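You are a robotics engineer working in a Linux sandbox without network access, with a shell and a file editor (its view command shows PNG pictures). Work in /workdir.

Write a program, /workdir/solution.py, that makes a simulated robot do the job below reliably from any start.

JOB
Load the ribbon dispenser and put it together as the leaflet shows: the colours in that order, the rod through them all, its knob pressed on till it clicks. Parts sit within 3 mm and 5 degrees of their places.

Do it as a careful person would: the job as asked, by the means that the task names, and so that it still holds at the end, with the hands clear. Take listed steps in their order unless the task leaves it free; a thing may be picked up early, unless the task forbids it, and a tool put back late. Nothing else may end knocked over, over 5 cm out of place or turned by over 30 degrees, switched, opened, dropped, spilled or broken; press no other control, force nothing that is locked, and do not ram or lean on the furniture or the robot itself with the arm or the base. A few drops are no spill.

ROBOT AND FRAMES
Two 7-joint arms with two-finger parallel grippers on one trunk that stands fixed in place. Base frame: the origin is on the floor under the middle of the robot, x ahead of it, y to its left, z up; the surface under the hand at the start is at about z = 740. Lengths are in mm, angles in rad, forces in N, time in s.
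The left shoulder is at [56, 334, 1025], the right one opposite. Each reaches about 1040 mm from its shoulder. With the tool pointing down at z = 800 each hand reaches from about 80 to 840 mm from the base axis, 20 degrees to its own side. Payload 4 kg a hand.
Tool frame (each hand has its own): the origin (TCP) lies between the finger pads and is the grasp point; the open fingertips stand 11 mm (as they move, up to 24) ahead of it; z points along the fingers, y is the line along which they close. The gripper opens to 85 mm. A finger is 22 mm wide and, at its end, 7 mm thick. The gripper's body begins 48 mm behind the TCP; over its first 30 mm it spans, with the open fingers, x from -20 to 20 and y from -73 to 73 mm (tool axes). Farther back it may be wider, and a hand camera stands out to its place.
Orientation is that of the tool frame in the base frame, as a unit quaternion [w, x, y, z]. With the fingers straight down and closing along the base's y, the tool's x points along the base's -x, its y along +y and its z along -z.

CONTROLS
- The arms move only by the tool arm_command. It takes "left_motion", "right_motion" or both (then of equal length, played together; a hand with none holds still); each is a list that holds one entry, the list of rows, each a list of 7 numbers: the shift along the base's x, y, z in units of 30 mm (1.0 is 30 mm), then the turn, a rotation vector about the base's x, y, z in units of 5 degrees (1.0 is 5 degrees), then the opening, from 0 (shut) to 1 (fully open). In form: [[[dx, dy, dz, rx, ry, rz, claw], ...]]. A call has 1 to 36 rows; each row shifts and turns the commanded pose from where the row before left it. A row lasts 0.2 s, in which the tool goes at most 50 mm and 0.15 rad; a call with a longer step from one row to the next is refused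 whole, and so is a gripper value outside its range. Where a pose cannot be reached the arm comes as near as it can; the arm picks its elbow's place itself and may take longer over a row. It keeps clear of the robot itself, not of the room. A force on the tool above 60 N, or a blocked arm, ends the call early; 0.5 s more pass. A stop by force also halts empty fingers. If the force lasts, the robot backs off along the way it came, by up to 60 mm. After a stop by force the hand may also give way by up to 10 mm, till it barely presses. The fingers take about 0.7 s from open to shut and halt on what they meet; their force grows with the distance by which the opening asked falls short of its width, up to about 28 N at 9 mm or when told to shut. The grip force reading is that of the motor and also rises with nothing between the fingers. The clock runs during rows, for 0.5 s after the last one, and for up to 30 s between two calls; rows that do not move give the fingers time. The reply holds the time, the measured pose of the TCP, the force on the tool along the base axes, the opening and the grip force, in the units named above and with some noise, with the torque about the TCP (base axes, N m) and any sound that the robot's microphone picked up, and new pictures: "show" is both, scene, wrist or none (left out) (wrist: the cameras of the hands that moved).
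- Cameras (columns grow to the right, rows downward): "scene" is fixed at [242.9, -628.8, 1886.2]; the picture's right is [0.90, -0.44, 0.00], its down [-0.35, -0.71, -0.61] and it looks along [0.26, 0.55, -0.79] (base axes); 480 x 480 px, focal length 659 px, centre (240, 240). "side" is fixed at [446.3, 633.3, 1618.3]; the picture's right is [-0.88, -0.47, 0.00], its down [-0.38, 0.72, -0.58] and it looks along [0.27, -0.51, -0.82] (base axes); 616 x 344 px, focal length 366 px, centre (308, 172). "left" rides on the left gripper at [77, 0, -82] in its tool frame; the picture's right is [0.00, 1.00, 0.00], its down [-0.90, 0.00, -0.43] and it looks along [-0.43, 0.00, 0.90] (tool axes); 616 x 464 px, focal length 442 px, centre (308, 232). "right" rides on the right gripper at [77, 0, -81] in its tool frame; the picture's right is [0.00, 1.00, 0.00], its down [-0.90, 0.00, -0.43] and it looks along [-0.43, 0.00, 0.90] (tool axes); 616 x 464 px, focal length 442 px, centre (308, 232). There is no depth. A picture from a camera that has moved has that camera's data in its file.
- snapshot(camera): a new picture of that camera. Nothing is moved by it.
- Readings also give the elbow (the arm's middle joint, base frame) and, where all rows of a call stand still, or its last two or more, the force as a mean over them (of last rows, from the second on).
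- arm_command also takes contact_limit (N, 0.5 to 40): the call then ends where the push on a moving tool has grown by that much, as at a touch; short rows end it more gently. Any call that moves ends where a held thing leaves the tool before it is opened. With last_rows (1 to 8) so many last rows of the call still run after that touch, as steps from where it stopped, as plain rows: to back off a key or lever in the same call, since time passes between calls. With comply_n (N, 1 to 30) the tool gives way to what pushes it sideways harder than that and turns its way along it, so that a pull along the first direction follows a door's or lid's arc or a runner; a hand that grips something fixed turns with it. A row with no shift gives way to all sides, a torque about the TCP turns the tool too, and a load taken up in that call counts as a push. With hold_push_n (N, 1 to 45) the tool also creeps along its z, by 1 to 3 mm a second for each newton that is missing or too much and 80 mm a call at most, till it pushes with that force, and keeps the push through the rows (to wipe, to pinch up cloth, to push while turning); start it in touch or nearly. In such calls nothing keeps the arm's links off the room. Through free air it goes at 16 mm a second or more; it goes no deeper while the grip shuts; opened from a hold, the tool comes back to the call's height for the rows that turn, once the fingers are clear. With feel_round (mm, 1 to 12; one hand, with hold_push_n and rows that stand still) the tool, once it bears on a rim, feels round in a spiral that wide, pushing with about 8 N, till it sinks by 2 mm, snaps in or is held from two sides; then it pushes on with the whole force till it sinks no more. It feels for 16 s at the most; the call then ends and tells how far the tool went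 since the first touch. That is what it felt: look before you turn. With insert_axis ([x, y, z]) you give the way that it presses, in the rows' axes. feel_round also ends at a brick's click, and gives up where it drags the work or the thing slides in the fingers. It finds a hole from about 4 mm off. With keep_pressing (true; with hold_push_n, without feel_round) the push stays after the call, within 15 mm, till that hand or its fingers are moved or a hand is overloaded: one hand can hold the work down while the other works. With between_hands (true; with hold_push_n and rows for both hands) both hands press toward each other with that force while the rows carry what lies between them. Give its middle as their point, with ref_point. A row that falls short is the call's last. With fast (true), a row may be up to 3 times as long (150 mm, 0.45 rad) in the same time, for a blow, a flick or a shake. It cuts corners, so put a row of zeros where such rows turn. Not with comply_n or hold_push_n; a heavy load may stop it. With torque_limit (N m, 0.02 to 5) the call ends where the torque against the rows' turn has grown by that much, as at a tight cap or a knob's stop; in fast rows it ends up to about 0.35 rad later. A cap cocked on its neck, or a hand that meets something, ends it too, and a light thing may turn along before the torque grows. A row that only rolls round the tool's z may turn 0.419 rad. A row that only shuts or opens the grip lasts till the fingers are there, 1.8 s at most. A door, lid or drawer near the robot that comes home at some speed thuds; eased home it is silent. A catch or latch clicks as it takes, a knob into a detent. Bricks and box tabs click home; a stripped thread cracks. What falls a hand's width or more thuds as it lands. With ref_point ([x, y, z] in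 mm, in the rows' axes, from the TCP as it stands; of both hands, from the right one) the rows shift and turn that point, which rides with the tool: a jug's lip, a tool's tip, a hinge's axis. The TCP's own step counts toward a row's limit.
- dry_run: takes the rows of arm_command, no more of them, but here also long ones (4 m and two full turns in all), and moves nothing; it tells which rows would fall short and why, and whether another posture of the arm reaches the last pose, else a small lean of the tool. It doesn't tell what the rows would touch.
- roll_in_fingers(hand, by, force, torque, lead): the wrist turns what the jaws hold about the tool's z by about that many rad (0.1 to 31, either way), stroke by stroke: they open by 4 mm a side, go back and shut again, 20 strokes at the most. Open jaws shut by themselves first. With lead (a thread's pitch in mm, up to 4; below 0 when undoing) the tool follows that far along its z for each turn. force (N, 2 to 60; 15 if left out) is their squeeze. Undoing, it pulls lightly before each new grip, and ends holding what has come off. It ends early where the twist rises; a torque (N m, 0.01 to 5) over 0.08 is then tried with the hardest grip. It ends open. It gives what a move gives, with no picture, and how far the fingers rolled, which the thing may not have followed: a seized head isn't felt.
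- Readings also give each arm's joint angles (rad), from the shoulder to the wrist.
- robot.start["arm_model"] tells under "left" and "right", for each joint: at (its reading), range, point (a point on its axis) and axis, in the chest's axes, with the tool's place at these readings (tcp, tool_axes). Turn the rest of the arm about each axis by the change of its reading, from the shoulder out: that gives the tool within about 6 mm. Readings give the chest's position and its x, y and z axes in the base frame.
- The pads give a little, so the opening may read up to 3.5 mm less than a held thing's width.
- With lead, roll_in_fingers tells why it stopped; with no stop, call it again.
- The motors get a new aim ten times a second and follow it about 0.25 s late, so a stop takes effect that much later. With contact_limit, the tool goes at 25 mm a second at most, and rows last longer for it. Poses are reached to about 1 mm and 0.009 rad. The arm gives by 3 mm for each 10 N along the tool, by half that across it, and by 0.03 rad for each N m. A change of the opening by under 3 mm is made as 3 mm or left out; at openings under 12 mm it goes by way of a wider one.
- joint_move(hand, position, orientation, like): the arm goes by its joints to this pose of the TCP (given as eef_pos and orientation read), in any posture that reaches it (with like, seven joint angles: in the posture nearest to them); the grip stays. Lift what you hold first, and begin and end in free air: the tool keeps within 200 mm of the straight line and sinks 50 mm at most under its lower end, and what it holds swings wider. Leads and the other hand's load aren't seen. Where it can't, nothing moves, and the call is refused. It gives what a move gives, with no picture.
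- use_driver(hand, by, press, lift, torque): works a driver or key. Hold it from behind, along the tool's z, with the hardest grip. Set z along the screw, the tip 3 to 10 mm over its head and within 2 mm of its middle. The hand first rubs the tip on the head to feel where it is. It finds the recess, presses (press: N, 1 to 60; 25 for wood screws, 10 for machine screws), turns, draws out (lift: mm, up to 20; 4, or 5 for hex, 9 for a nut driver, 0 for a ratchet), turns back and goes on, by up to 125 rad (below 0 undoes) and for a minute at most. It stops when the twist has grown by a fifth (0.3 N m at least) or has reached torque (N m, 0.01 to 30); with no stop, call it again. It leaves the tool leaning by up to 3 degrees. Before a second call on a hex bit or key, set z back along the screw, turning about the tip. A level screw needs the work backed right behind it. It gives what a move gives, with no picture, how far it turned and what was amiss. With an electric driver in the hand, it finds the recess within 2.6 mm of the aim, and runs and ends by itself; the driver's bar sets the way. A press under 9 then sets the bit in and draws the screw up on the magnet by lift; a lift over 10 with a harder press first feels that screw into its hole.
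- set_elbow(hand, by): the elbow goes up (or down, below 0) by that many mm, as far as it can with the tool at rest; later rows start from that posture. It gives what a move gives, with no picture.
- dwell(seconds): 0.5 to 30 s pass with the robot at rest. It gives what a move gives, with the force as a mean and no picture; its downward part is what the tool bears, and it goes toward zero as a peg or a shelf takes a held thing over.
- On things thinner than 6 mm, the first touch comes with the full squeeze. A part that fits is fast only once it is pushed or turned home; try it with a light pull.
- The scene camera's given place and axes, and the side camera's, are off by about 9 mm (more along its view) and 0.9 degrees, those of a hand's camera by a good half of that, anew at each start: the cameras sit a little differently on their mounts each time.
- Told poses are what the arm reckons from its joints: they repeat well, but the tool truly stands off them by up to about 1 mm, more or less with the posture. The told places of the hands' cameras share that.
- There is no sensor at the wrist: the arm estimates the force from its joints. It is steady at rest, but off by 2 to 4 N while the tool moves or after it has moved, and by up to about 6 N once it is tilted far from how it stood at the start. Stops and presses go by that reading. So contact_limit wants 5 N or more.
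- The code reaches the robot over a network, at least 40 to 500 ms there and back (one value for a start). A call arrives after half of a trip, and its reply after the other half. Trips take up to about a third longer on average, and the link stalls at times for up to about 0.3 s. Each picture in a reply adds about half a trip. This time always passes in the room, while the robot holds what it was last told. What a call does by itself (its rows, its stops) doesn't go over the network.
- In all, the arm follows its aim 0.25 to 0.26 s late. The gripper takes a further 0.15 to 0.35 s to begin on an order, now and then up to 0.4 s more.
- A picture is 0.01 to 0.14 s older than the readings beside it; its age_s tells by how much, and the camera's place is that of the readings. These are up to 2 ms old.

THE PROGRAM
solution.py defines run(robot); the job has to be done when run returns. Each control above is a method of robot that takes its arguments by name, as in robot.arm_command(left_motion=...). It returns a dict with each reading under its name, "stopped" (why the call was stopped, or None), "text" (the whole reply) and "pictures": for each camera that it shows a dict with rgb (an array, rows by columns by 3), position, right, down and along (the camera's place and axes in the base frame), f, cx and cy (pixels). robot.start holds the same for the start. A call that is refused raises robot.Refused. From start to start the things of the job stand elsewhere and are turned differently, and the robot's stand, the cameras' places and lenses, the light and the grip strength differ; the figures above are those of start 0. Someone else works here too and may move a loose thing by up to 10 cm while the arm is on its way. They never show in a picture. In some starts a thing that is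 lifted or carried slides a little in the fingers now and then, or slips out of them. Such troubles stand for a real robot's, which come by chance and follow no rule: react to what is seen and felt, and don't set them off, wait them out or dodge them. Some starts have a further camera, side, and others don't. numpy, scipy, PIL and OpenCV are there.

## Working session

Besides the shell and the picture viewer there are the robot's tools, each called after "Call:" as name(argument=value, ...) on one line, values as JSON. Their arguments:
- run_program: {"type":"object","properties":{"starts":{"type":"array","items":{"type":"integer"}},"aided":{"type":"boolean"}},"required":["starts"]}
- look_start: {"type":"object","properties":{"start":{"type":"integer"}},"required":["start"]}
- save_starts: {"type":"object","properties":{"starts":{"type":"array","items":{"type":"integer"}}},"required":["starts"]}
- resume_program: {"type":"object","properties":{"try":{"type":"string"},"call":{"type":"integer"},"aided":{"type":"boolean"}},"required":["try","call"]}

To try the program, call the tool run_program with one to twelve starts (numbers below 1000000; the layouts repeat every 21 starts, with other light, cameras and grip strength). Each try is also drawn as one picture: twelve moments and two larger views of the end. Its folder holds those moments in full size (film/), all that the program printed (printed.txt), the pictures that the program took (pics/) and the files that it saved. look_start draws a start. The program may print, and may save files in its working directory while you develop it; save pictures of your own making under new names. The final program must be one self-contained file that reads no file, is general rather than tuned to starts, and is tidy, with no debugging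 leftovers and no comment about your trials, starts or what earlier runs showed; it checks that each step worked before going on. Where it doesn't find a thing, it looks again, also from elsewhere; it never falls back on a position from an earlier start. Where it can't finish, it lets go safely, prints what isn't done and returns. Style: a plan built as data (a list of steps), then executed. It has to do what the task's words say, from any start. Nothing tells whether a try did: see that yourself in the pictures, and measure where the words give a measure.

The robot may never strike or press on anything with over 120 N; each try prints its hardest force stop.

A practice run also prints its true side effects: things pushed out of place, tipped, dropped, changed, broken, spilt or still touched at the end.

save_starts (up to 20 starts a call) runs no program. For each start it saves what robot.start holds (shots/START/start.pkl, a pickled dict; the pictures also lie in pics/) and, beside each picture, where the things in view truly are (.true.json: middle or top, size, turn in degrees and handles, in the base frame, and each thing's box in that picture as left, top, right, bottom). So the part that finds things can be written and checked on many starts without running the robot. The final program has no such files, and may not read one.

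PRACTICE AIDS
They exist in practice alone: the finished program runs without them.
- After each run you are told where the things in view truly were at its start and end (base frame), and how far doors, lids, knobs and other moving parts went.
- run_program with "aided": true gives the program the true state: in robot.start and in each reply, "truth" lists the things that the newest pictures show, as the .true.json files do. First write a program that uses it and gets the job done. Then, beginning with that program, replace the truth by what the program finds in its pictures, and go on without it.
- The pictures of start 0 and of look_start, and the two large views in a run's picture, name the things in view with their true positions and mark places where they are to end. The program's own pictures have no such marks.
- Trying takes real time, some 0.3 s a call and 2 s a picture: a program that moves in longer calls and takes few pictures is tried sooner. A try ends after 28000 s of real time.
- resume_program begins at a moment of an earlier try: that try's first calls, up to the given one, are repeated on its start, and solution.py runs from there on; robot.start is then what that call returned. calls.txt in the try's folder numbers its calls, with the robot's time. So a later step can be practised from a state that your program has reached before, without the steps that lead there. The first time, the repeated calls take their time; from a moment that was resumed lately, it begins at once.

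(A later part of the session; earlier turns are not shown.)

```bash
cd /workdir && wc -l src/*.py && cat build.py && cat src/a_geom.py src/b_shape.py
```

```text
   83 src/a_geom.py
  277 src/b_shape.py
  266 src/c_vision.py
  184 src/d_hand.py
  107 src/e_parts.py
  618 src/f_job.py
   52 src/g_plan.py
 1587 total
"""build.py [final] | [dev] [resume RUN STEP] [stop STEP]"""
import sys,glob,pickle,zlib,base64
a=sys.argv[1:]
s=''.join(open(f).read() for f in sorted(glob.glob('/workdir/src/*.py')))
if 'final' not in a:
    s+=open('/workdir/devhook.py').read()
    if 'resume' in a:
        run,step=a[a.index('resume')+1:][:2]
        st=[v for k,v in pickle.load(open('/workdir/runs/%s/dev.pkl'%run,'rb'))['states'].items() if step in k][0]
        if 'as' in a: st=(a[a.index('as')+1],*st[1:])
        s+='RESUME=%r\n'%base64.b64encode(zlib.compress(pickle.dumps(st))).decode(); print('resume',run,'call',st[1],st[0])
    if 'stop' in a: s+='STOP=%r\n'%a[a.index('stop')+1]
    if 'extra' in a: s+=open('/workdir/'+a[a.index('extra')+1]).read()
compile(s,'solution.py','exec'); open('/workdir/solution.py','w').write(s); print(len(s.split('\n')),'lines')
"""Load the ribbon dispenser and put it together as its leaflet shows.

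Every part is found by fitting its edges to the hand cameras' pictures.  The job is a
list of steps (see make_plan); each one is done, checked by eye and, if need be, repeated.
Lengths are in mm, angles in degrees unless said otherwise, poses are 4 x 4 matrices.
"""
from contextlib import suppress
from dataclasses import dataclass, field
from functools import cache, cached_property, partial
from itertools import pairwise, permutations, product, starmap

import cv2
import numpy as np
from scipy.optimize import linear_sum_assignment
from scipy.spatial.transform import Rotation

# ---------------------------------------------------------------- poses

X, Y, Z = np.eye(3)
SAME = np.eye(4)
SIDES = (1, -1)
TABLE = 740.0


def shift(*offset):
    pose = np.eye(4)
    pose[:3, 3] = np.ravel(offset)
    return pose


def nudge(six):
    """The pose of a shift (mm) and a rotation vector (rad)."""
    pose = shift(six[:3])
    pose[:3, :3] = Rotation.from_rotvec(six[3:]).as_matrix()
    return pose


def turn(axis, degrees):
    return nudge(np.r_[0, 0, 0, np.radians(degrees) * axis])


def flat(x, y, z, yaw=0):
    return shift(x, y, z) @ turn(Z, yaw)


def inv(pose):
    return np.linalg.inv(pose)


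def about(pivot, motion):
    """A motion that is given in the pivot's axes."""
    return pivot @ motion @ inv(pivot)


def place(pose, points):
    return np.asarray(points, float) @ pose[:3, :3].T + pose[:3, 3]


def unit(vectors):
    return vectors / np.maximum(np.linalg.norm(vectors, axis=-1, keepdims=True), 1e-9)


def heading(pose):
    """How far the pose's y axis is turned about the vertical."""
    return np.degrees(np.arctan2(-pose[0, 1], pose[1, 1]))


def rotation(pose):
    return np.degrees(Rotation.from_matrix(pose[:3, :3]).as_rotvec())


def distance(pose, other):
    return np.linalg.norm(pose[:3, 3] - other[:3, 3])


def steps(half_range, step):
    return np.arange(-(half_range // step), half_range // step + 1) * step


def grid(half_range, step, rise=0):
    return np.array(list(product(steps(half_range, step), steps(half_range, step), steps(rise, step))), float)


# ---------------------------------------------------------------- shapes
# A part's x points to the dispenser's back, its y to the left, its z up.

class Shape:
    """The edges that a camera sees of a thing, and the convex solids that hide what is behind."""

    def __init__(self, spacing=2.5):
        self.spacing = spacing
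        self.edges = []     # points, their directions, their lighter sides (zero if not known)
        self.tubes = []     # points on the axis, the axis, the radii there, the taper
        self.solids = []    # outward normals and their distances
        self.corners = []   # of the solids that are blocks
        self.paint = []     # points that show its colour

    def shares(self, length):
        count = max(2, round(length / self.spacing))
        return (np.arange(count)[:, None] + 0.5) / count

    @staticmethod
    def spokes(axis, count):
        angles = (np.arange(count)[:, None] + 0.5) * 2 * np.pi / count
        return np.cos(angles) * X + np.sin(angles) * np.cross(axis, X)

    def line(self, *corners, lighter=0):
        for a, b in pairwise(np.array(corners, float)):
            points = a + self.shares(np.linalg.norm(b - a)) * (b - a)
            self.edges.append((points, 0 * points + unit(b - a), 0 * points + lighter))

    def rectangle(self, centre, half_x, half_y, inward=0):
        for side, (across, along) in product(SIDES, permutations((half_x * X, half_y * Y))):
            self.line(centre + side * across - along, centre + side * across + along, lighter=-inward * side * unit(across))

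    def ring(self, centre, axis, radius, outward=0, lighter=0):
        spokes = self.spokes(axis, max(12, round(2 * np.pi * radius / self.spacing)))
        self.edges.append((centre + radius * spokes, np.cross(axis, spokes), outward * spokes + lighter))

    def block(self, a, b):
        self.solids.append((np.vstack([np.eye(3), -np.eye(3)]), np.r_[np.maximum(a, b), -np.minimum(a, b)]))
        self.corners += product(*zip(a, b))

    def drum(self, a, b, radius):
        axis = unit(np.subtract(b, a))
        spokes = self.spokes(axis, 24)
        self.solids.append((np.vstack([spokes, axis, -axis]), np.r_[spokes @ a + 0.99 * radius, axis @ b, -axis @ a]))

    def lathe(self, axis, profile, origin=(0, 0, 0), rims=True):
        """A turned solid, given by pairs of a distance along the axis and a radius."""
        for (a, from_radius), (b, to_radius) in pairwise(profile):
            if b > a:
                self.drum(origin + a * axis, origin + b * axis, min(from_radius, to_radius))
            if b > a + 3:
                shares, growth = self.shares(b - a), to_radius - from_radius
                self.tubes.append((origin + (a + shares * (b - a)) * axis, axis, from_radius + shares * growth, growth / (b - a)))
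        for at, radius in profile * rims:
            self.ring(origin + at * axis, axis, radius)

    def include(self, other, at):
        self.edges += [(points + at, *rest) for points, *rest in other.edges]
        self.tubes += [(centres + at, *rest) for centres, *rest in other.tubes]
        self.solids += [(normals, limits + normals @ at) for normals, limits in other.solids]

    @cached_property
    def points(self):
        return self.outline(1000 * unit(X + Z))[0]

    @cached_property
    def middle(self):
        return self.points.mean(0)

    @cached_property
    def ends(self):
        return np.outer([self.points[:, 1].min(), self.points[:, 1].max()], Y)

    def outline(self, eye):
        """Edge points, their directions and their lighter sides, as seen from the eye."""
        pieces = list(self.edges)
        for centres, axis, radii, taper in self.tubes:
            to_eye = eye - centres[0]
            along = to_eye @ axis
            to_eye -= along * axis
            sine = (radii[0, 0] + taper * along) / np.linalg.norm(to_eye)
            for side in SIDES * int(abs(sine) < 1):
                spoke = sine * unit(to_eye) + side * np.sqrt(1 - sine ** 2) * np.cross(axis, unit(to_eye))
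                pieces.append((centres + radii * spoke, 0 * centres + axis + taper * spoke, 0 * centres))
        return [np.vstack(column) for column in zip(*pieces)]

    def cover(self, points, eye):
        """The share of the way from each point to the eye at which it leaves the solids; zero if it meets none."""
        shares = np.zeros(len(points))
        for normals, limits in self.solids:
            rate = (eye - points) @ normals.T + 1e-9
            crossing = (limits - 0.2 - points @ normals.T) / rate
            enters = np.where(rate < 0, crossing, 0).max(1, initial=0)
            leaves = np.where(rate > 0, crossing, 1).min(1, initial=1)
            shares = np.maximum(shares, leaves * (enters < leaves))
        return shares


def fingertip(opening):
    """How far the fingertips stand ahead of the TCP."""
    return np.interp(opening, [0, 9, 25, 38, 51, 68, 85], [25, 24.7, 23.5, 22, 19.9, 16.3, 11.7])


@cache
def finger_solids(opening):
    shape, inner, tip = Shape(), opening / 2, fingertip(opening)
    for side in SIDES:
        for width, near, far, short in ((11.5, -0.5, 7, 1), (13.5, 6, 14.5, 9), (19.5, 6, 46, 32)):
            shape.block((-width, side * (inner + near), -60), (width, side * (inner + far), tip - short))
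    return shape


@cache
def hand_points(opening):
    """Points all over the underside of the fingers, the gripper's body and its camera."""
    inner, tip = opening / 2, fingertip(opening)
    finger = ((0, 0, 12), (8, 0, 12), (16, 9, 14), (22, 36, 15), (32, 45, 20))
    points = [(share * width, side * (inner + out), tip - back)
              for (out, back, width), side, share in product(finger, SIDES, steps(1, 0.5))]
    slabs = (((20, 73), 0, -54), ((20, 73), 0, -66), ((42, 42), 0, -76), ((24, 24), 77, -66))
    wrist = [45 * Shape.spokes(Z, 28) - back * Z for back in range(84, 150, 8)]
    return np.vstack([points, *wrist, *[grid(1, 0.25) * (*size, 0) + (x, 0, z) for size, x, z in slabs]])


@cache
def open_finger_edges():
    shape = Shape(1.2)
    for side in SIDES:
        pad, seam, back = side * 42.45, side * 43.8, side * 48.9
        shape.line((11.8, seam, 7), (11.8, seam, -23), lighter=side * Y)
        shape.line((11.8, back, -3), (11.8, back, -23), lighter=-side * Y)
        for z in (8, -25.6):
            shape.line((11.8, seam, z), (11.8, back, z), lighter=Z)
        shape.line((6, pad, 11.7), (-6, pad, 11.7), lighter=Z)
        shape.line((-10.2, pad, 6), (-10.2, pad, -14), lighter=-X)
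    return shape


HALF_DEPTH, HALF_LENGTH, INSIDE = 46, 114, 102      # the frame's outer sizes and its walls' inner faces
FLOOR, AXLE, WALL_TOP, PEG_TOP = 11, 40, 77, 84     # heights in the frame
GROOVE, PEG, PITCH = 37, 108, 34                    # middles of the grooves and the pegs; from pocket to pocket
PLATE_END, GUIDE_HEIGHT, PANEL_HEIGHT = 106.5, 35.7, 65.3
REEL_RADIUS, ROD_LENGTH = 28.7, 241
STANDS = [shift(x, y, 37.3) for x in (-75.3, 17) for y in (-65, 0, 65)]     # the reels' places on their rack


def frame_shape():
    shape, near, far = Shape(), GROOVE - 2.5, GROOVE + 2.5
    shape.block((-HALF_DEPTH, -HALF_LENGTH, 0), (HALF_DEPTH, HALF_LENGTH, FLOOR))
    for end in SIDES:
        inner, peg, outer, face = end * INSIDE, end * PEG, end * HALF_LENGTH, end * HALF_DEPTH
        shape.line((face, -INSIDE, FLOOR), (face, INSIDE, FLOOR))
        shape.line((face, -HALF_LENGTH, 0), (face, HALF_LENGTH, 0))
        shape.block((-near, inner, 0), (near, outer, WALL_TOP))
        shape.block((-HALF_DEPTH, peg, 0), (HALF_DEPTH, outer, WALL_TOP))
        shape.line((-near, inner, WALL_TOP), (near, inner, WALL_TOP))
        shape.lathe(Z, [(WALL_TOP, 2.9), (PEG_TOP - 2, 2.9)], (0, peg, 0), rims=False)
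        shape.ring((0, peg, WALL_TOP), Z, 2.9, outward=1)
        for z in (0, WALL_TOP):
            shape.line((-HALF_DEPTH, outer, z), (HALF_DEPTH, outer, z))
        for y in (inner, outer):
            shape.ring((0, y, AXLE), Y, 5.15, outward=1)
        for side in SIDES:
            x, a, b = side * HALF_DEPTH, side * near, side * far
            shape.block((b, inner, 0), (x, outer, WALL_TOP))
            shape.line((x, outer, 0), (x, outer, WALL_TOP), (x, inner, WALL_TOP), (x, inner, FLOOR))
            shape.line((x, inner, WALL_TOP), (b, inner, WALL_TOP))
            shape.line((a, peg, WALL_TOP), (a, inner, WALL_TOP), (a, inner, FLOOR), lighter=-side * X)
            shape.line((b, peg, WALL_TOP), (b, inner, WALL_TOP), (b, inner, FLOOR), lighter=side * X)
            shape.line((a, peg, WALL_TOP), (b, peg, WALL_TOP), lighter=end * Y)
    for y in steps(INSIDE, PITCH):
        shape.block((-26.7, max(y - 7, -INSIDE), 0), (26.7, min(y + 7, INSIDE), 28.5))
        for side in SIDES:
            if abs(y + 7 * side) < INSIDE:
                shape.line((-25, y + 7 * side, 28.5), (25, y + 7 * side, 28.5), lighter=-side * Y)
            if abs(y) < INSIDE:
                shape.line((26.7 * side, y - 5, 28.5), (26.7 * side, y + 5, 28.5))
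    return shape


def reel_shape():
    shape = Shape()
    shape.lathe(Y, [(-7.5, 27.5), (7.5, 27.5)], rims=False)
    for side in SIDES:
        inner, outer = 7.5 * side * Y, 9.15 * side * Y
        shape.drum(inner, outer, REEL_RADIUS)
        shape.ring(outer, Y, REEL_RADIUS)
        for radius in (27.5, REEL_RADIUS):
            shape.ring(inner, Y, radius, lighter=side * Y)
        for radius, outward in ((23.7, 1), (12.8, -1), (7.5, 1)):
            shape.ring(outer, Y, radius, outward)
    for radius, y in ((18, -9.3), (27.6, -4), (27.6, 0), (27.6, 4), (18, 9.3)):
        shape.paint += list(radius * shape.spokes(Y, 40) + y * Y)
    return shape


def rod_shape():
    """Its origin is the shoulder of the head."""
    shape = Shape(2)
    shape.lathe(Y, [(-20, 9), (-18, 11), (-2, 11)])
    shape.lathe(Y, [(-2, 11), (0, 9), (0, 4.6), (ROD_LENGTH - 6, 4.6), (ROD_LENGTH, 1.4)], rims=False)
    shape.ring(ROD_LENGTH * Y, Y, 1.4)
    for radius, y in ((11.1, -10), (4.7, 40), (4.7, 90), (4.7, 140), (4.7, 190)):
        shape.paint += list(radius * shape.spokes(Y, 16) + y * Y)
    return shape


def knob_shape():
    """Its origin is the mouth of the hole."""
    shape = Shape(1.5)
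    shape.lathe(Y, [(0, 10.6), (18, 10.6), (20, 8.8)])
    shape.ring(0 * Y, Y, 4.6, outward=1)
    for radius, y in ((6, -0.1), (10.7, 6), (10.7, 13), (5, 20.1)):
        shape.paint += list(radius * shape.spokes(Y, 24) + y * Y)
    return shape


def plate_shape(height, notch=0):
    shape, low = Shape(), height - notch
    shape.block((-2, -PLATE_END, 0), (2, PLATE_END, low))
    cuts = [PITCH * (k - 2.5) + side * 9 for k in range(6 if notch else 0) for side in (-1, 1)]
    corners = []
    for a, b in np.reshape([-PLATE_END, *cuts, PLATE_END], (-1, 2)):
        shape.block((-2, a, 0), (2, b, height))
        corners += [(a, low), (a, height), (b, height), (b, low)]
        for y in (a, b):
            shape.line((-2, y, height), (2, y, height))
    corners = [(-PLATE_END, 0), *corners[1:-1], (PLATE_END, 0), (-PLATE_END, 0)]
    for side in SIDES:
        shape.line(*[(2 * side, y, z) for y, z in corners])
        shape.line((-2, side * PLATE_END, 0), (2, side * PLATE_END, 0))
        shape.paint += [(2.1 * side, y, z) for y, z in product(steps(100, 10), (0.3 * low, 0.7 * low))]
    return shape


def lid_shape():
    """The sheet is clear and its rim looks like the frame's, so the handle gets the most points."""
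    shape = Shape(3)
    shape.rectangle((0, 0, 2.8), HALF_DEPTH, 114.4, inward=1)
    for end in SIDES:
        shape.ring((0, end * PEG, 2.8), Z, 3.4, outward=1)
    shape.spacing = 1
    shape.lathe(Z, [(3, 7.8), (19, 7.8)])
    shape.lathe(Z, [(19, 11), (25.5, 11)])
    shape.paint += list(6 * shape.spokes(Z, 24) + 25.6 * Z)
    return shape


def slab_shape(half_depth, half_length):
    shape = Shape(4)
    shape.block((-half_depth, -half_length, 0), (half_depth, half_length, 7.3))
    for z in (0, 7.3):
        shape.rectangle((0, 0, z), half_depth, half_length)
    return shape


def board_shape():
    """With the holders of the rod and the guide, and the room under the lid."""
    shape = slab_shape(130, 140)
    shape.block((33, -113, 0), (122, 113, 19.5))
    for side in SIDES:
        shape.block((-66, 62 * side, 0), (-43, 74 * side, 24))
        shape.block((-13, 45 * side, 0), (3, 59 * side, 17))
    return shape


def rack_shape():
    """With the stands of the reels and the clips of the panel."""
    shape = slab_shape(125, 109.6)
    for side in SIDES:
        shape.block((91, 62 * side, 0), (107, 78 * side, 22))
        for x, y, _ in np.array(STANDS)[:, :3, 3]:
            shape.rectangle((x + 21.1 * side, y, 13), 2.75, 12)
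            shape.block((x - 13, y + 10.5 * side, 0), (x + 13, y + 13.5 * side, 17))
    return shape
```

```bash
cd /workdir && cat src/c_vision.py
```

```text
# ---------------------------------------------------------------- seeing

def slack(mm, degrees):
    """How far a pose may be off, along and about three axes."""
    return np.r_[np.broadcast_to(mm, 3), np.radians(np.broadcast_to(degrees, 3))]


MOUNT = shift(77, 0, -81.3) @ turn(Y, -25.5) @ turn(Z, 90)
MOUNT_SLACK = slack((5, 5, 10), 0.7)
RESTING, HELD, LOOSE = slack((4, 4, 0.3), (0.04, 0.04, 3)), slack((4, 4, 0.1), (0.03, 0.03, 3)), slack(4, 2)
SIGHTED, ON_AXLE = slack(4, (0.5, 0.5, 3)), slack((0.5, 4, 0.2), 0.1)
IN_GROOVES = slack((0.2, 1.5, 4), (2, 0.2, 0.1))


@dataclass(eq=False)
class Body:
    """A shape at a pose.  It slides in its pivot's xy plane and turns about the pivot's z axis."""
    shape: Shape
    pose: np.ndarray = None
    pivot: np.ndarray = field(default_factory=SAME.copy)
    seen: int = 0           # edge points that the last fit expected in view
    match: float = 0.0      # the share of them that it found

    def cover(self, points, eye):
        back = inv(self.pose)
        return self.shape.cover(place(back, points), place(back, eye))

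    def level_pivot(self):
        self.pivot = inv(self.pose) @ shift(self.pose[:3, 3])

    def turn_step(self, step):
        """The turn about its pivot that moves its farthest edge by the step."""
        points = place(inv(self.pivot), self.shape.points)
        return np.degrees(step / np.linalg.norm(points[:, :2], axis=1).max())


def sample(image, pixels):
    pixels = np.asarray(pixels, np.float32)
    return cv2.remap(image, pixels[..., 0], pixels[..., 1], cv2.INTER_LINEAR, borderMode=cv2.BORDER_REPLICATE)


class View:
    """A hand camera's picture with the pose that it was taken from."""

    def __init__(self, picture, opening, mount):
        told = shift(picture["position"])
        axes = np.array([picture["right"], picture["down"], picture["along"]]).T
        told[:3, :3] = Rotation.from_matrix(axes).as_matrix()
        self.tool = told @ inv(MOUNT)
        self.camera = self.tool @ mount
        self.fingers = [Body(finger_solids(round(float(opening))), self.tool)]
        self.f = picture["f"]
        self.centre = np.array([picture["cx"], picture["cy"]]) - 0.5
        self.image = cv2.GaussianBlur(np.asarray(picture["rgb"], np.float32), (0, 0), 0.7)
        self.size = np.array(self.image.shape[1::-1])
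        colours = self.image[::4, ::4].reshape(-1, 3)
        self.white = colours[colours.min(1) >= np.percentile(colours.min(1), 92)].mean(0)

    def pixels(self, points):
        local = place(inv(self.camera), points)
        return local[..., :2] / np.maximum(local[..., 2:], 1) * self.f + self.centre

    def tints(self, colours):
        """Hue, saturation and value of rows of colours."""
        return np.moveaxis(cv2.cvtColor(np.float32(colours / self.white), cv2.COLOR_RGB2HSV), 2, 0)

    def shows(self, points, bodies):
        """Which points lie in the picture with none of the bodies in front of them."""
        pixels = self.pixels(points)
        clear = np.all((pixels > 3) & (pixels < self.size - 4), axis=1)
        for body in bodies:
            clear[clear] = body.cover(points[clear], self.camera[:3, 3]) == 0
        return clear

    def edges(self, pose, points, tangents, lighter):
        """Where edge points fall, the way across them and whether it leads to their lighter side."""
        start, ahead, aside = (self.pixels(place(pose, points + 0.1 * step)) for step in (0, tangents, lighter))
        across = unit(ahead - start)[:, ::-1] * [1, -1]
        return start, across, np.sum(unit(aside - start) * across, 1)

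    @cached_property
    def edge_maps(self):
        """How near each pixel is to an edge: 16 maps by the way it gets lighter, 8 by its direction alone.

        What chance would give, and the picture's rim, count as nothing.
        """
        gx, gy = (cv2.Sobel(self.image, cv2.CV_32F, k, 1 - k, scale=1 / 8) for k in (1, 0))
        maps = np.zeros((24, *gx.shape[:2]), np.float32)
        disc = cv2.getStructuringElement(cv2.MORPH_ELLIPSE, (7, 7))
        for k, angle in enumerate(np.arange(8) * np.pi / 8):
            across, along = gx * np.cos(angle) + gy * np.sin(angle), gy * np.cos(angle) - gx * np.sin(angle)
            size = np.clip((np.linalg.norm(across, axis=2) - 1.5 * np.linalg.norm(along, axis=2) - 2) / 14, 0, 1)
            for at, side in ((k, across.sum(2) > 0), (k + 8, across.sum(2) <= 0)):
                maps[at] = cv2.GaussianBlur(cv2.dilate(np.float32(size * side), disc), (0, 0), 1.8)
            maps[k + 16] = np.maximum(maps[k], maps[k + 8])
        for layer in maps:
            layer -= 0.15 + 0.5 * cv2.blur(layer, (41, 41))
        maps[:, [0, -1], :] = maps[:, :, [0, -1]] = 0
        return maps

    def colour_map(self, has_colour):
        """Where the picture has a colour, but for its rim and the fingers."""
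        found = cv2.blur(np.float32(has_colour(*self.tints(cv2.blur(self.image, (3, 3))))), (5, 5))
        for corners in np.reshape(self.fingers[0].shape.corners, (-1, 8, 3)):
            cv2.fillConvexPoly(found, cv2.convexHull(np.int32(self.pixels(place(self.tool, corners)))), 0)
        found[[0, -1], :] = found[:, [0, -1]] = 0
        return found


def glance(view, maps, layers, points, shifts):
    """The mean of the maps' layers where the points fall, for each shift of them."""
    local = np.float32(place(inv(view.camera), points)) + np.float32(shifts @ view.camera[:3, :3])[:, None]
    scale = view.f / np.maximum(local[..., 2], 1)
    u, v = (np.clip(local[..., k] * scale + np.float32(view.centre[k] + 0.5), 0, view.size[k] - 1) for k in (0, 1))
    return maps[layers, v.astype(int), u.astype(int)].sum(1) / max(len(points), 1)


def likeness(view, shape, pose, shifts, screens=None):
    """How well the picture's edges agree with the shape at each shift of the pose."""
    eye = place(inv(pose), view.camera[:3, 3])
    outline = [column[::1 + len(column) // 500] for column in shape.outline(eye)]
    shown = shape.cover(outline[0], eye) == 0
    if screens is not None:
        shown &= view.shows(place(pose, outline[0]), [*screens, *view.fingers])
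    outline = [column[shown] for column in outline]
    _, across, side = view.edges(pose, *outline)
    layers = np.round(np.arctan2(across[:, 1], across[:, 0]) * 8 / np.pi).astype(int)
    layers = np.where(abs(side) > 0.3, (layers + 8 * (side < 0)) % 16, 16 + layers % 8)
    return glance(view, view.edge_maps, layers, place(pose, outline[0]), shifts)


def with_colour(views, has_colour):
    """A measure of likeness that also asks for a colour on the shape's paint."""
    maps = {view: view.colour_map(has_colour)[None] for view in views}

    def measure(view, shape, pose, shifts):
        paint = place(pose, shape.paint)
        shares = glance(view, maps[view], 0, paint[view.shows(paint, [Body(shape, pose)])], shifts)
        scores, enough = shares / 2 - 1, shares > 0.35
        if enough.any():
            scores[enough] += 1 + likeness(view, shape, pose, shifts[enough])
        return scores
    return measure


def search(views, shape, poses, shifts, keep=1, apart=12, measure=likeness):
    """The likeliest of the poses, each tried at each of the shifts."""
    scores = np.array([sum(measure(view, shape, pose, shifts) for view in views) for pose in poses])
    spots = np.float32([pose[:3, 3] for pose in poses])[:, None] + np.float32(shifts)
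    found = []
    while len(found) < keep and scores.max() > -0.5:
        at = np.unravel_index(scores.argmax(), scores.shape)
        found.append(shift(shifts[at[1]]) @ poses[at[0]])
        scores[np.linalg.norm(spots - spots[at], axis=2) < apart] = -1
    return found


class Trace:
    """A body's visible edge points in one view, each with the picture's edges across it."""

    def __init__(self, view, body, screens, reach):
        outline = body.shape.outline(place(inv(body.pose), view.camera[:3, 3]))
        shown = view.shows(place(body.pose, outline[0]), screens)
        self.points = outline[0][shown]
        if not shown.any():
            return
        self.start, self.across, side = view.edges(body.pose, *[column[shown] for column in outline])
        ticks, along = steps(reach + 2, 1), self.across[:, None, ::-1] * [1, -1]
        line = self.start[:, None] + ticks[:, None] * self.across[:, None]
        profile = sum(sample(view.image, line + k * along) for k in (-1.3, 0, 1.3)) / 3
        slope = (profile[:, 2:] - profile[:, :-2]) / 2
        size = np.linalg.norm(slope, axis=2)
        size[np.sign(slope.sum(2)) * side[:, None] < -0.3] = 0
        before, here, after = size[:, :-2], size[:, 1:-1], size[:, 2:]
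        peak = (here > before) & (here >= after) & (here > 3.5)
        self.at = ticks[2:-2] + np.where(peak, (after - before) / np.maximum(4 * here - 2 * before - 2 * after, 1e-6), 0)
        self.strength = np.where(peak, np.sqrt(np.minimum(here, 40) / 40), 0)

    def pull(self, view, pose, width):
        """Each point's distance from its likeliest edge, its weight and the distance's gradient."""
        local = place(inv(view.camera) @ pose, self.points)
        pixels = local[:, :2] / local[:, 2:] * view.f + view.centre
        gaps = np.sum((pixels - self.start) * self.across, 1)[:, None] - self.at
        best = np.argmax(self.strength / (1 + (gaps / width) ** 2), 1)[:, None]
        gap = np.take_along_axis(gaps, best, 1)[:, 0]
        weight = np.take_along_axis(self.strength, best, 1)[:, 0] / (1 + (gap / width) ** 2) ** 2
        gradient = np.c_[self.across, -np.sum(self.across * local[:, :2], 1) / local[:, 2]] * view.f / local[:, 2:]
        return gap, weight, gradient


def fit(views, body, freedom, screens=()):
    """Move a body, within the slack that freedom gives it, till its edges lie on those in the pictures."""
    pivot, back = body.pose @ body.pivot, inv(body.pivot)
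    state, stiffness = np.zeros(6), 1 / freedom ** 2
    for reach, width in ((7, 4.2), (7, 2.5), (4, 1.4), (3, 0.8)):
        traces = [Trace(view, body, [body, *screens, *view.fingers], reach) for view in views]
        for _ in range(5):
            normal, pull, seen, found = np.diag(stiffness), stiffness * state, 0, 0
            for view, trace in zip(views, traces):
                if len(trace.points):
                    gap, weight, gradient = trace.pull(view, body.pose, width)
                    own = gradient @ (inv(view.camera) @ body.pose @ body.pivot)[:3, :3]
                    rows = np.c_[own, np.cross(place(back, trace.points), own)]
                    weighted = rows.T * weight / width ** 2
                    normal, pull = normal + weighted @ rows, pull + weighted @ gap
                    seen, found = seen + len(gap), found + np.sum((abs(gap) < 1.2) & (weight > 0))
            state -= np.linalg.solve(normal, pull)
            body.pose = pivot @ nudge(state) @ back
    body.seen, body.match = seen, found / max(seen, 30)


def fit_best(views, body, guesses, freedom, screens=(), needed=0.6, doubt=0):
    """Fit a body from each guess, with some doubt for each mm from the first.  It takes the best pose, if good enough."""
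    trials = [Body(body.shape, pose, body.pivot) for pose in guesses]
    for trial in trials:
        fit(views, trial, freedom, screens)
    middle = body.shape.middle
    best = max(trials, key=lambda trial: trial.match - doubt * np.linalg.norm(place(trial.pose - guesses[0], middle)))
    body.seen, body.match = best.seen, best.match
    if best.match >= needed:
        body.pose = best.pose
    return best.match >= needed


def track(views, body, freedom, screens=(), span=10, swing=6, rise=0, ways=(SAME,), needed=0.6):
    """Refit a body that may have slid by the span, turned by the swing or in one of the ways, and left its plane by the rise."""
    view, pivot = views[0], body.pose @ body.pivot
    step = 3.5 * distance(pivot, view.camera) / view.f
    poses = [about(pivot, turn(Z, angle)) @ body.pose @ way for angle, way in product(steps(swing, body.turn_step(step)), ways)]
    shifts = grid(span, step, rise) @ pivot[:3, :3].T
    guesses = search(views, body.shape, poses, shifts, min(len(ways) + 1, 8), 4 * step, partial(likeness, screens=screens))
    return fit_best(views, body, [body.pose, *guesses], freedom, screens, needed, 0.1 / max(span, 10))


def tumbles(shape, pose, play):
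    """The pose turned, propped up at one end and rolled over; the play gives a limit and a step for each."""
    middle = shift(shape.middle)
    level = flat(*(pose @ middle)[:3, 3], heading(pose))
    return [about(level, turn(Z, yaw) @ turn(X, pitch)) @ pose @ about(middle, turn(Y, roll))
            for yaw, pitch, roll in product(*starmap(steps, play))]


def find_mount(views):
    """How a camera sits on its hand, going by the open fingers in the mean of its pictures; None if unsure."""
    view = views[0]
    view.image, view.fingers = np.mean([each.image for each in views], axis=0), []
    fingers = Body(open_finger_edges(), view.tool, MOUNT)
    shifts = grid(13, 0.8, 13) * [1, 1, 2] @ view.camera[:3, :3].T
    if fit_best([view], fingers, search([view], fingers.shape, [view.tool], shifts, 4, 5), MOUNT_SLACK, needed=0.8):
        return inv(fingers.pose) @ view.camera
    return None


def colour_of(view, body, screens=()):
    """Hue, saturation and value of a body's paint; not numbers if too little of it shows."""
    points = place(body.pose, np.reshape(body.shape.paint, (-1, 3)))
    points = points[view.shows(points, [body, *screens, *view.fingers])]
    if len(points) < 10:
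        return np.full(3, np.nan)
    return view.tints(np.median(sample(view.image, view.pixels(points)[None]), axis=1, keepdims=True)).ravel()


def hue_gap(hue, other):
    return abs((hue - other + 180) % 360 - 180)
```

```bash
cd /workdir && cat src/d_hand.py src/e_parts.py src/g_plan.py
```

```text
# ---------------------------------------------------------------- the hands

UPRIGHT = np.diag([1.0, -1, -1, 1])         # fingers straight down, camera on the far side
PADS = shift(0, 0, 12) @ turn(X, 90)        # what is held can slide and turn only in this plane
UPPER_ARM, FOREARM, WRIST, REACH = 420.8, 314.4, 310, 720
ACROSS = 200                                # a hand goes no farther than this over to the other one's side
CLEAR = TABLE + 130                         # an empty hand at this height passes over the work
HOVER = 70                                  # how far above a grip the hand stops to look


class Trouble(Exception):
    """A step did not go as meant.  A part that it names has to be looked for again, unless it is in plain sight."""

    def __init__(self, what, part=None, in_sight=False):
        super().__init__(f"the {part.name} {what}" if part else what)
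        self.lost = None if in_sight else part


def aim(point, yaw=0, lean=0, depth=0, aside=0):
    """The tool's pose with the point at (aside, 0, depth) in its own axes; a lean raises the camera."""
    return shift(point) @ turn(Z, yaw) @ turn(Y, -lean) @ UPRIGHT @ shift(-aside, 0, -depth)


def raised(pose, height):
    return shift(0, 0, max(0, height - pose[2, 3])) @ pose


def backed(pose, way):
    """The tool's pose, drawn upward by the way without leaving the plane between its pads."""
    return shift(way * unit(Z - pose[:3, 1] * pose[2, 1])) @ pose


class Hand:
    def __init__(self, robot, name):
        self.robot, self.name, self.reply = robot, name, robot.start
        self.side = 1 if name == "left" else -1
        self.shoulder = np.add(robot.start["chest position"], (60, 330 * self.side, 0))
        self.rest = aim((430, 350 * self.side, 1020))
        self.aim, self.claw = self.rest, 85     # the pose and the opening last asked for
        self.bias = np.zeros(3)                 # from the arm's own reading to the place told for its camera
        self.mount = MOUNT                      # the camera's pose in the tool's axes
        self.whites = []                        # the lightest grey in each of its pictures
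        self.load = self.hold = None            # the part in the fingers, and its pose in the tool's axes
        self.width = 0                          # of that part between the pads
        self.makeshift = False                  # whether the grip is only good for laying it out

    def read(self, what):
        return np.asarray(self.reply[f"{self.name}_{what}"], float)

    @property
    def tool(self):
        pose = shift(self.read("eef_pos") + self.bias)
        pose[:3, :3] = Rotation.from_quat(np.roll(self.read("orientation"), -1)).as_matrix()
        return pose

    def to_wrist(self, pose):
        return place(pose, -WRIST * Z) - self.shoulder

    def reaches(self, pose):
        wrist = self.to_wrist(pose)
        inward = -unit(wrist * [1, 1, 0]) @ pose[:3, 2]
        return (265 < np.linalg.norm(wrist) < REACH and abs(heading(pose @ UPRIGHT)) < 155 and inward < 0.6
                and self.side * pose[1, 3] > -ACROSS)

    def comes_down_to(self, pose):
        """Whether the hand can get to the pose from above, its camera well off the table."""
        return pose[2, 0] > -0.66 and pose[2, 2] < -0.5 and self.reaches(pose) and self.reaches(backed(pose, HOVER))

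    def is_wound_up(self):
        """Whether the arm has drifted into a posture that leaves its rolling joints little room."""
        return np.any(abs(self.read("joint angles")[::2]) > (1.7, 1.2, 2.2, 2.9))

    def unwind(self):
        """Go to the rest pose, elbow up and the wrist's roll in the middle of its range."""
        self.move(raised(self.aim, CLEAR + 100), pressing=True)
        x, y, z = wrist = self.to_wrist(self.rest)
        span, bearing = np.linalg.norm(wrist), np.arctan2(y, x)
        elbow = np.pi - np.arccos((UPPER_ARM ** 2 + FOREARM ** 2 - span ** 2) / (2 * UPPER_ARM * FOREARM))
        lift = np.arccos(z / span) - np.arccos((UPPER_ARM ** 2 + span ** 2 - FOREARM ** 2) / (2 * UPPER_ARM * span))
        like = np.array([-self.side * bearing, lift, 0, elbow, 0, np.pi - lift - elbow, self.side * bearing])
        quaternion = np.roll(Rotation.from_matrix(self.rest[:3, :3]).as_quat(), 1)
        self.reply = self.robot.joint_move(hand=self.name, position=self.rest[:3, 3].tolist(),
                                           orientation=quaternion.tolist(), like=like.tolist())
        self.aim = self.rest

    def path(self, start, goal, pace):
        """Poses on the straight way, which never rolls the wrist through its stop or leaves the arm's reach."""
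        first, last = (heading(pose @ UPRIGHT) for pose in (start, goal))
        upright = turn(Z, -first) @ shift(-start[:3, 3]) @ start
        tilt = rotation(turn(Z, -last) @ goal @ inv(upright))
        count = int(max(distance(start, goal) / pace, (np.linalg.norm(tilt) + abs(last - first)) / (pace / 6))) + 1
        reach = max(REACH + 10, *(np.linalg.norm(self.to_wrist(pose)) for pose in (start, goal)))
        for share in np.arange(1, count) / count:
            spot = (1 - share) * start[:3, 3] + share * goal[:3, 3]
            pose = flat(*spot, first + share * (last - first)) @ turn(tilt, share) @ upright
            wrist = self.to_wrist(pose)
            yield shift(unit(wrist * [1, 1, 0]) * min(0, reach - np.linalg.norm(wrist))) @ pose
        yield goal

    def move(self, *goals, opening=None, pace=42, pause=0, pressing=False, **options):
        """Go through the goals, the pace being mm a row.  Tells whether a touch ended the way early."""
        self.claw = self.claw if opening is None else opening
        poses = [self.aim]
        for goal in goals:
            poses += self.path(poses[-1], goal, pace)
        rows = [np.r_[(b - a)[:3, 3] / 30, rotation(b @ inv(a)) / 5, self.claw / 85].tolist()
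                for a, b in pairwise(poses + poses[-1:] * pause)]
        for first in range(0, len(rows), 36):
            motion = {f"{self.name}_motion": [rows[first:first + 36]]}
            self.reply = self.robot.arm_command(**motion, show="none", **options)
            if self.reply["stopped"]:
                break
        stopped = self.reply["stopped"]
        self.aim = self.tool if stopped else poses[-1] if pressing else self.within_play(poses[-1])
        if self.load:
            self.load.pose = self.tool @ self.hold
            if self.read("opening") < self.width - 3:
                raise Trouble("slipped out of the fingers", self.forget_load())
        if not (options or pressing) and distance(self.tool, poses[-1]) > 8:
            raise Trouble(f"the {self.name} arm was held up: {stopped or 'out of reach'}")
        return bool(stopped)

    def within_play(self, pose):
        """The pose, brought as near to the measured one as the arm follows its aim."""
        tool = self.tool
        return (shift(tool[:3, 3] + np.clip((pose - tool)[:3, 3], -0.8, 0.8))
                @ turn(np.clip(rotation(pose @ inv(tool)), -0.33, 0.33), 1) @ shift(-tool[:3, 3]) @ tool)

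    def travel(self, goal, **options):
        """Go up, across, and down to the goal."""
        if not self.load and self.is_wound_up():
            self.unwind()
        height = CLEAR + 60 * bool(self.load)
        self.move(raised(self.aim, height), raised(goal, height), goal, **options)

    def grip(self, opening):
        self.move(opening=opening, pause=1, pressing=True)

    def take(self, part, grip):
        """Shut the fingers on a part, which squares it between the pads, and make sure that they have it."""
        self.width = part.width(grip)
        self.grip(0)
        if abs(self.read("opening") - self.width) > 2.5:
            self.grip(self.width + part.margin)
            raise Trouble("is not between the fingers", part)
        off = inv(self.tool @ PADS) @ part.pose @ grip @ PADS
        part.pose = self.tool @ about(PADS, flat(*off[:2, 3], 0, heading(off))) @ inv(grip)
        self.load = part
        self.note_hold()

    def note_hold(self):
        self.hold = inv(self.tool) @ self.load.pose
        self.load.pivot = inv(self.hold) @ PADS

    def forget_load(self):
        part, self.load = self.load, None
        part.level_pivot()
        return part

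    def release(self):
        self.grip(self.width + self.forget_load().margin)

    def view(self):
        picture = self.robot.snapshot(camera=self.name)["pictures"][self.name]
        view = View(picture, self.read("opening"), self.mount)
        self.whites.append(view.white)
        view.white = np.median(self.whites, axis=0)
        change = (view.tool - self.tool)[:3, 3]
        self.bias, self.aim = self.bias + change, shift(change) @ self.aim
        return view

    def look_at(self, point, span, lean=25):
        """A view of the point from the span away, with the lean changed as far as the reach calls for."""
        aside, _, depth = place(MOUNT, (0, -0.08 * span, span))
        poses = [raised(aim(point, 0, lean + more, depth, aside), CLEAR) for more in sorted(steps(44, 4), key=abs)]
        if not any(map(self.reaches, poses)):
            raise Trouble(f"the {self.name} camera cannot get there")
        self.travel(next(filter(self.reaches, poses)), opening=85)
        return self.view()

    def look_twice(self, point, leans=(44, -8), aside=0):
        return [self.look_at(point + side * aside * Y, 285, lean) for lean, side in zip(leans, SIDES)]


# ---------------------------------------------------------------- the parts

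HUES = {"red": 4, "orange": 33, "yellow": 50, "green": 112, "blue": 220, "purple": 280}  # the leaflet's order, from the left
ROUND = [turn(Y, angle) for angle in range(0, 360, 4)]
TWO_WAYS = [SAME, turn(Z, 180)]
MIRROR = np.diag([1, -1, 1, 1])
BLACK, WHITE, WOOD = ((0, 0, 0), (360, 0.24, 0.62)), ((0, 0, 0.5), (360, 0.3, 9)), ((25, 0.12, 0.4), (52, 0.7, 9))


@dataclass(eq=False)
class Part(Body):
    name: str = ""
    holder: "Part" = None                           # what it stands on at first
    home: np.ndarray = None                         # its place there
    seat: np.ndarray = None                         # its place in the frame
    on: "Part" = None                               # the holder or the frame, while it is in one of those places
    rests: list = (SAME,)                           # the ways to lay it down
    spins: list = (SAME,)                           # the turns that leave it as it is
    play: tuple = ((9, 3), (30, 10), (180, 30))     # how far it may lie askew after a fall, see tumbles
    leans: list = (SAME,)                           # the tilts that it may have in its holder
    twists: list = (SAME,)                          # the turns that it can make by rolling between the pads
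    grips: list = ()                                # poses of the tool in its axes, the best first
    spare_grips: list = ()                          # good enough for laying it out the right way round
    presses: list = ()                              # poses of the shut fingers for drawing it over the table
    handed: bool = False                            # whether the right hand's grips are their mirror images
    widths: tuple = 0                               # between the pads, as they close along its x, y or z
    margin: float = 16                              # how much wider they open on the way to it
    hue: float = None                               # of a reel
    tint: tuple = WOOD                              # of another part: the least and the most hue, saturation and value

    @property
    def berth(self):
        """Its place on what it is on."""
        return self.home if self.on is self.holder else self.seat

    def width(self, grip):
        return np.broadcast_to(self.widths, 3)[abs(grip[:3, 1]).argmax()]

    def is_edge_grip(self, grip):
        return self.width(grip) > np.ravel(self.widths)[0]

    def has_colour(self, hue, saturation, value):
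        if self.hue is None:
            return np.all([(least <= x) & (x <= most) for x, least, most in zip((hue, saturation, value), *self.tint)], axis=0)
        return (saturation > 0.3) & (hue_gap(hue, self.hue) <= np.min([hue_gap(hue, other) for other in HUES.values()], axis=0))


def make_reel(colour, pocket, rack):
    return Part(reel_shape(), name=f"{colour} reel", hue=HUES[colour], holder=rack, home=STANDS[pocket],
                seat=shift(0, PITCH * (2.5 - pocket), AXLE + 1), widths=57.4, margin=12.6,
                rests=[shift(REEL_RADIUS * Z), shift(9.2 * Z) @ turn(X, 90)], play=((90, 10), (60, 10), (0, 1)),
                spins=[way @ spin for way in TWO_WAYS for spin in ROUND], grips=[aim((0, 0, 0), 90, 0, 8)],
                spare_grips=[aim((0, 0, 0), 90, 0, 8), aim((0, 6, 0), 90, -35, 12.7)])


def make_plate(height, notch, below_top, **traits):
    """It is gripped by its faces, or by its edges where it lies flat."""
    def by_faces(y, lean):
        return aim((0, y, height - below_top), 90, lean, 25)

    def by_edges(roll, y, yaw):
        return lying @ turn(Y, roll) @ aim((0, y, -2.7 - height * abs(roll) / 115), yaw, 0, fingertip(height))

    lying = shift(0, 0, height / 2) @ turn(Y, 90)
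    shape, teeth = plate_shape(height, notch), (0, PITCH, -PITCH, 2 * PITCH, -2 * PITCH, 98, -98)
    over = about(shift(height / 2 * Z), turn(Y, 180))
    spare = [*starmap(by_faces, product(teeth, (0, 20))), *starmap(by_edges, product((0, 15, -15), teeth, (90, -90)))]
    rests = [shift(-place(tilt, shape.corners)[:, 2].min() * Z) @ tilt for tilt in (SAME, turn(Y, -90), turn(Y, -150))]
    return Part(shape, widths=(4, 0, height), handed=True, rests=rests[:3 if notch else 2],
                leans=[turn(Y, angle) for angle in steps(3, 1)],
                spins=TWO_WAYS if notch else [*TWO_WAYS, *(over @ way for way in TWO_WAYS)],
                grips=[*starmap(by_faces, product(teeth[:3], (0, -10, -20))), by_edges(0, -2 * PITCH, -90)],
                presses=[lying @ aim((0, y, 2), yaw, 0, fingertip(0)) for y, yaw in product(teeth[:5], (0, 180))],
                spare_grips=spare + [over @ by_faces(y, 0) for y in teeth], **traits)


def make_parts():
    """All the things of the job, the big ones posed where the search for them begins."""
    board = Part(board_shape(), flat(680, -270, TABLE), name="board")
    rack = Part(rack_shape(), flat(670, 350, TABLE), name="rack", widths=27,
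                grips=[STANDS[1] @ aim((0, 0, -27.3), 0, 0, 23.5)])
    frame = Part(frame_shape(), flat(680, 50, TABLE), name="frame", widths=14.4, margin=10.6,
                 grips=[aim((0, 0, 15 + 8 * np.sin(np.radians(lean))), 0, lean, 24) for lean in range(4, 40, 4)])
    parts = [
        board, rack, frame, *[make_reel(colour, pocket, rack) for pocket, colour in enumerate(HUES)],
        Part(rod_shape(), name="rod", holder=board, home=shift(-54.5, -111, 24.5), seat=shift(0, -HALF_LENGTH, AXLE),
             rests=[shift(0, 0, 11) @ turn(X, -1.5)], play=((6, 2), (25, 5), (0, 1)), spins=ROUND, widths=21.6,
             grips=[aim((0, -10, 0), -90, -35, 16, -4), aim((0, -10, 0), -90, -25, 20, -3)],
             spare_grips=[aim((0, -10, 0), 90 * side, lean, 20) for lean in (0, -25) for side in SIDES]),
        Part(knob_shape(), name="knob", tint=BLACK, holder=board, home=shift(-105.3, -10.3, 19),
             seat=shift(0, HALF_LENGTH + 1, AXLE), widths=21.6, margin=14.4,
             spins=ROUND, play=((180, 15), (90, 15), (0, 1)),
             rests=[shift(0, 0, 11), turn(X, 90), shift(0, 0, 20) @ turn(X, -90)], grips=[aim((0, 10, 0), 90, -16, 19, -8)],
             spare_grips=[aim((0, 10 + out * side, 0), 90 * side, lean, depth)
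                          for out, lean, depth in ((0, 0, 18), (4, -35, 20)) for side in SIDES]),
        make_plate(GUIDE_HEIGHT, 8, 14, name="guide", tint=WHITE, holder=board, home=shift(-5, 0, 8.3), seat=shift(-GROOVE, 0, FLOOR)),
        make_plate(PANEL_HEIGHT, 0, 16, name="panel", holder=rack, home=shift(99.3, 0, 8), seat=shift(GROOVE, 0, FLOOR)),
        Part(lid_shape(), name="lid", holder=board, home=shift(77.7, 0, 20), seat=shift(0, 0, WALL_TOP), spins=TWO_WAYS,
             grips=[aim((0, 0, 22.5), 0, lean, 12) for lean in range(8, 44, 4)], widths=21.6, margin=18.4,
             spare_grips=[aim((0, 0, 22.5), yaw, lean, 14) for lean in (0, 20, -20, 40) for yaw in (0, 45, -45, 90)],
             twists=[turn(Z, angle) for angle in steps(24, 2)], play=((9, 3), (20, 10), (40, 10))),
    ]
    for part in parts:
        part.on = part.holder
    return {part.name: part for part in parts}


# ---------------------------------------------------------------- the plan

TRIES = 10


def make_plan(job):
    """What to do, in order: a name, the method that does and checks it, and what that works on."""
    parts = job.parts
    return [
        ("ready the right hand", job.ready_hand, job.right),
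        ("ready the left hand", job.ready_hand, job.left),
        ("find the parts", job.survey),
        ("stand the frame on the mat", job.fetch_frame),
        *[(f"load the {reel.name}", job.load_reel, reel) for reel in job.reels],
        ("thread the rod", job.thread_rod, parts["rod"]),
        ("lay the knob on the mat", job.lay_out, parts["knob"]),
        ("press the knob on", job.press_knob, parts["knob"]),
        ("slot in the guide", job.slot_plate, parts["guide"]),
        ("draw the rack within reach", job.draw_rack_near),
        ("slot in the back panel", job.slot_plate, parts["panel"]),
        ("put the rack back", job.put_rack_back),
        ("put the lid on", job.put_lid_on, parts["lid"]),
        ("take the hands clear", job.finish),
    ]


def attempt(robot, job, name, action, *things):
    """Do a step, over again where it goes wrong; tells whether it got done."""
    for tried in range(TRIES):
        try:
            if tried:
                job.recover(let_go=tried % 2 == 0)
            if not any(isinstance(thing, Part) and thing.on is job.frame for thing in things):
                action(*things)
            return True
        except Trouble as trouble:
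            print(f"{name}: {trouble}")
            job.lost = trouble.lost or job.lost
        except robot.Refused as refusal:
            print(f"{name}: {refusal}")
    return False


def run(robot):
    job = Job(robot)
    plan = make_plan(job)
    for index, step in enumerate(plan):
        if not attempt(robot, job, *step):
            attempt(robot, job, *plan[-1])
            print("Not done:", "; ".join(name for name, *_ in plan[index:-1]))
            return
    print("The dispenser is loaded and put together.")
```

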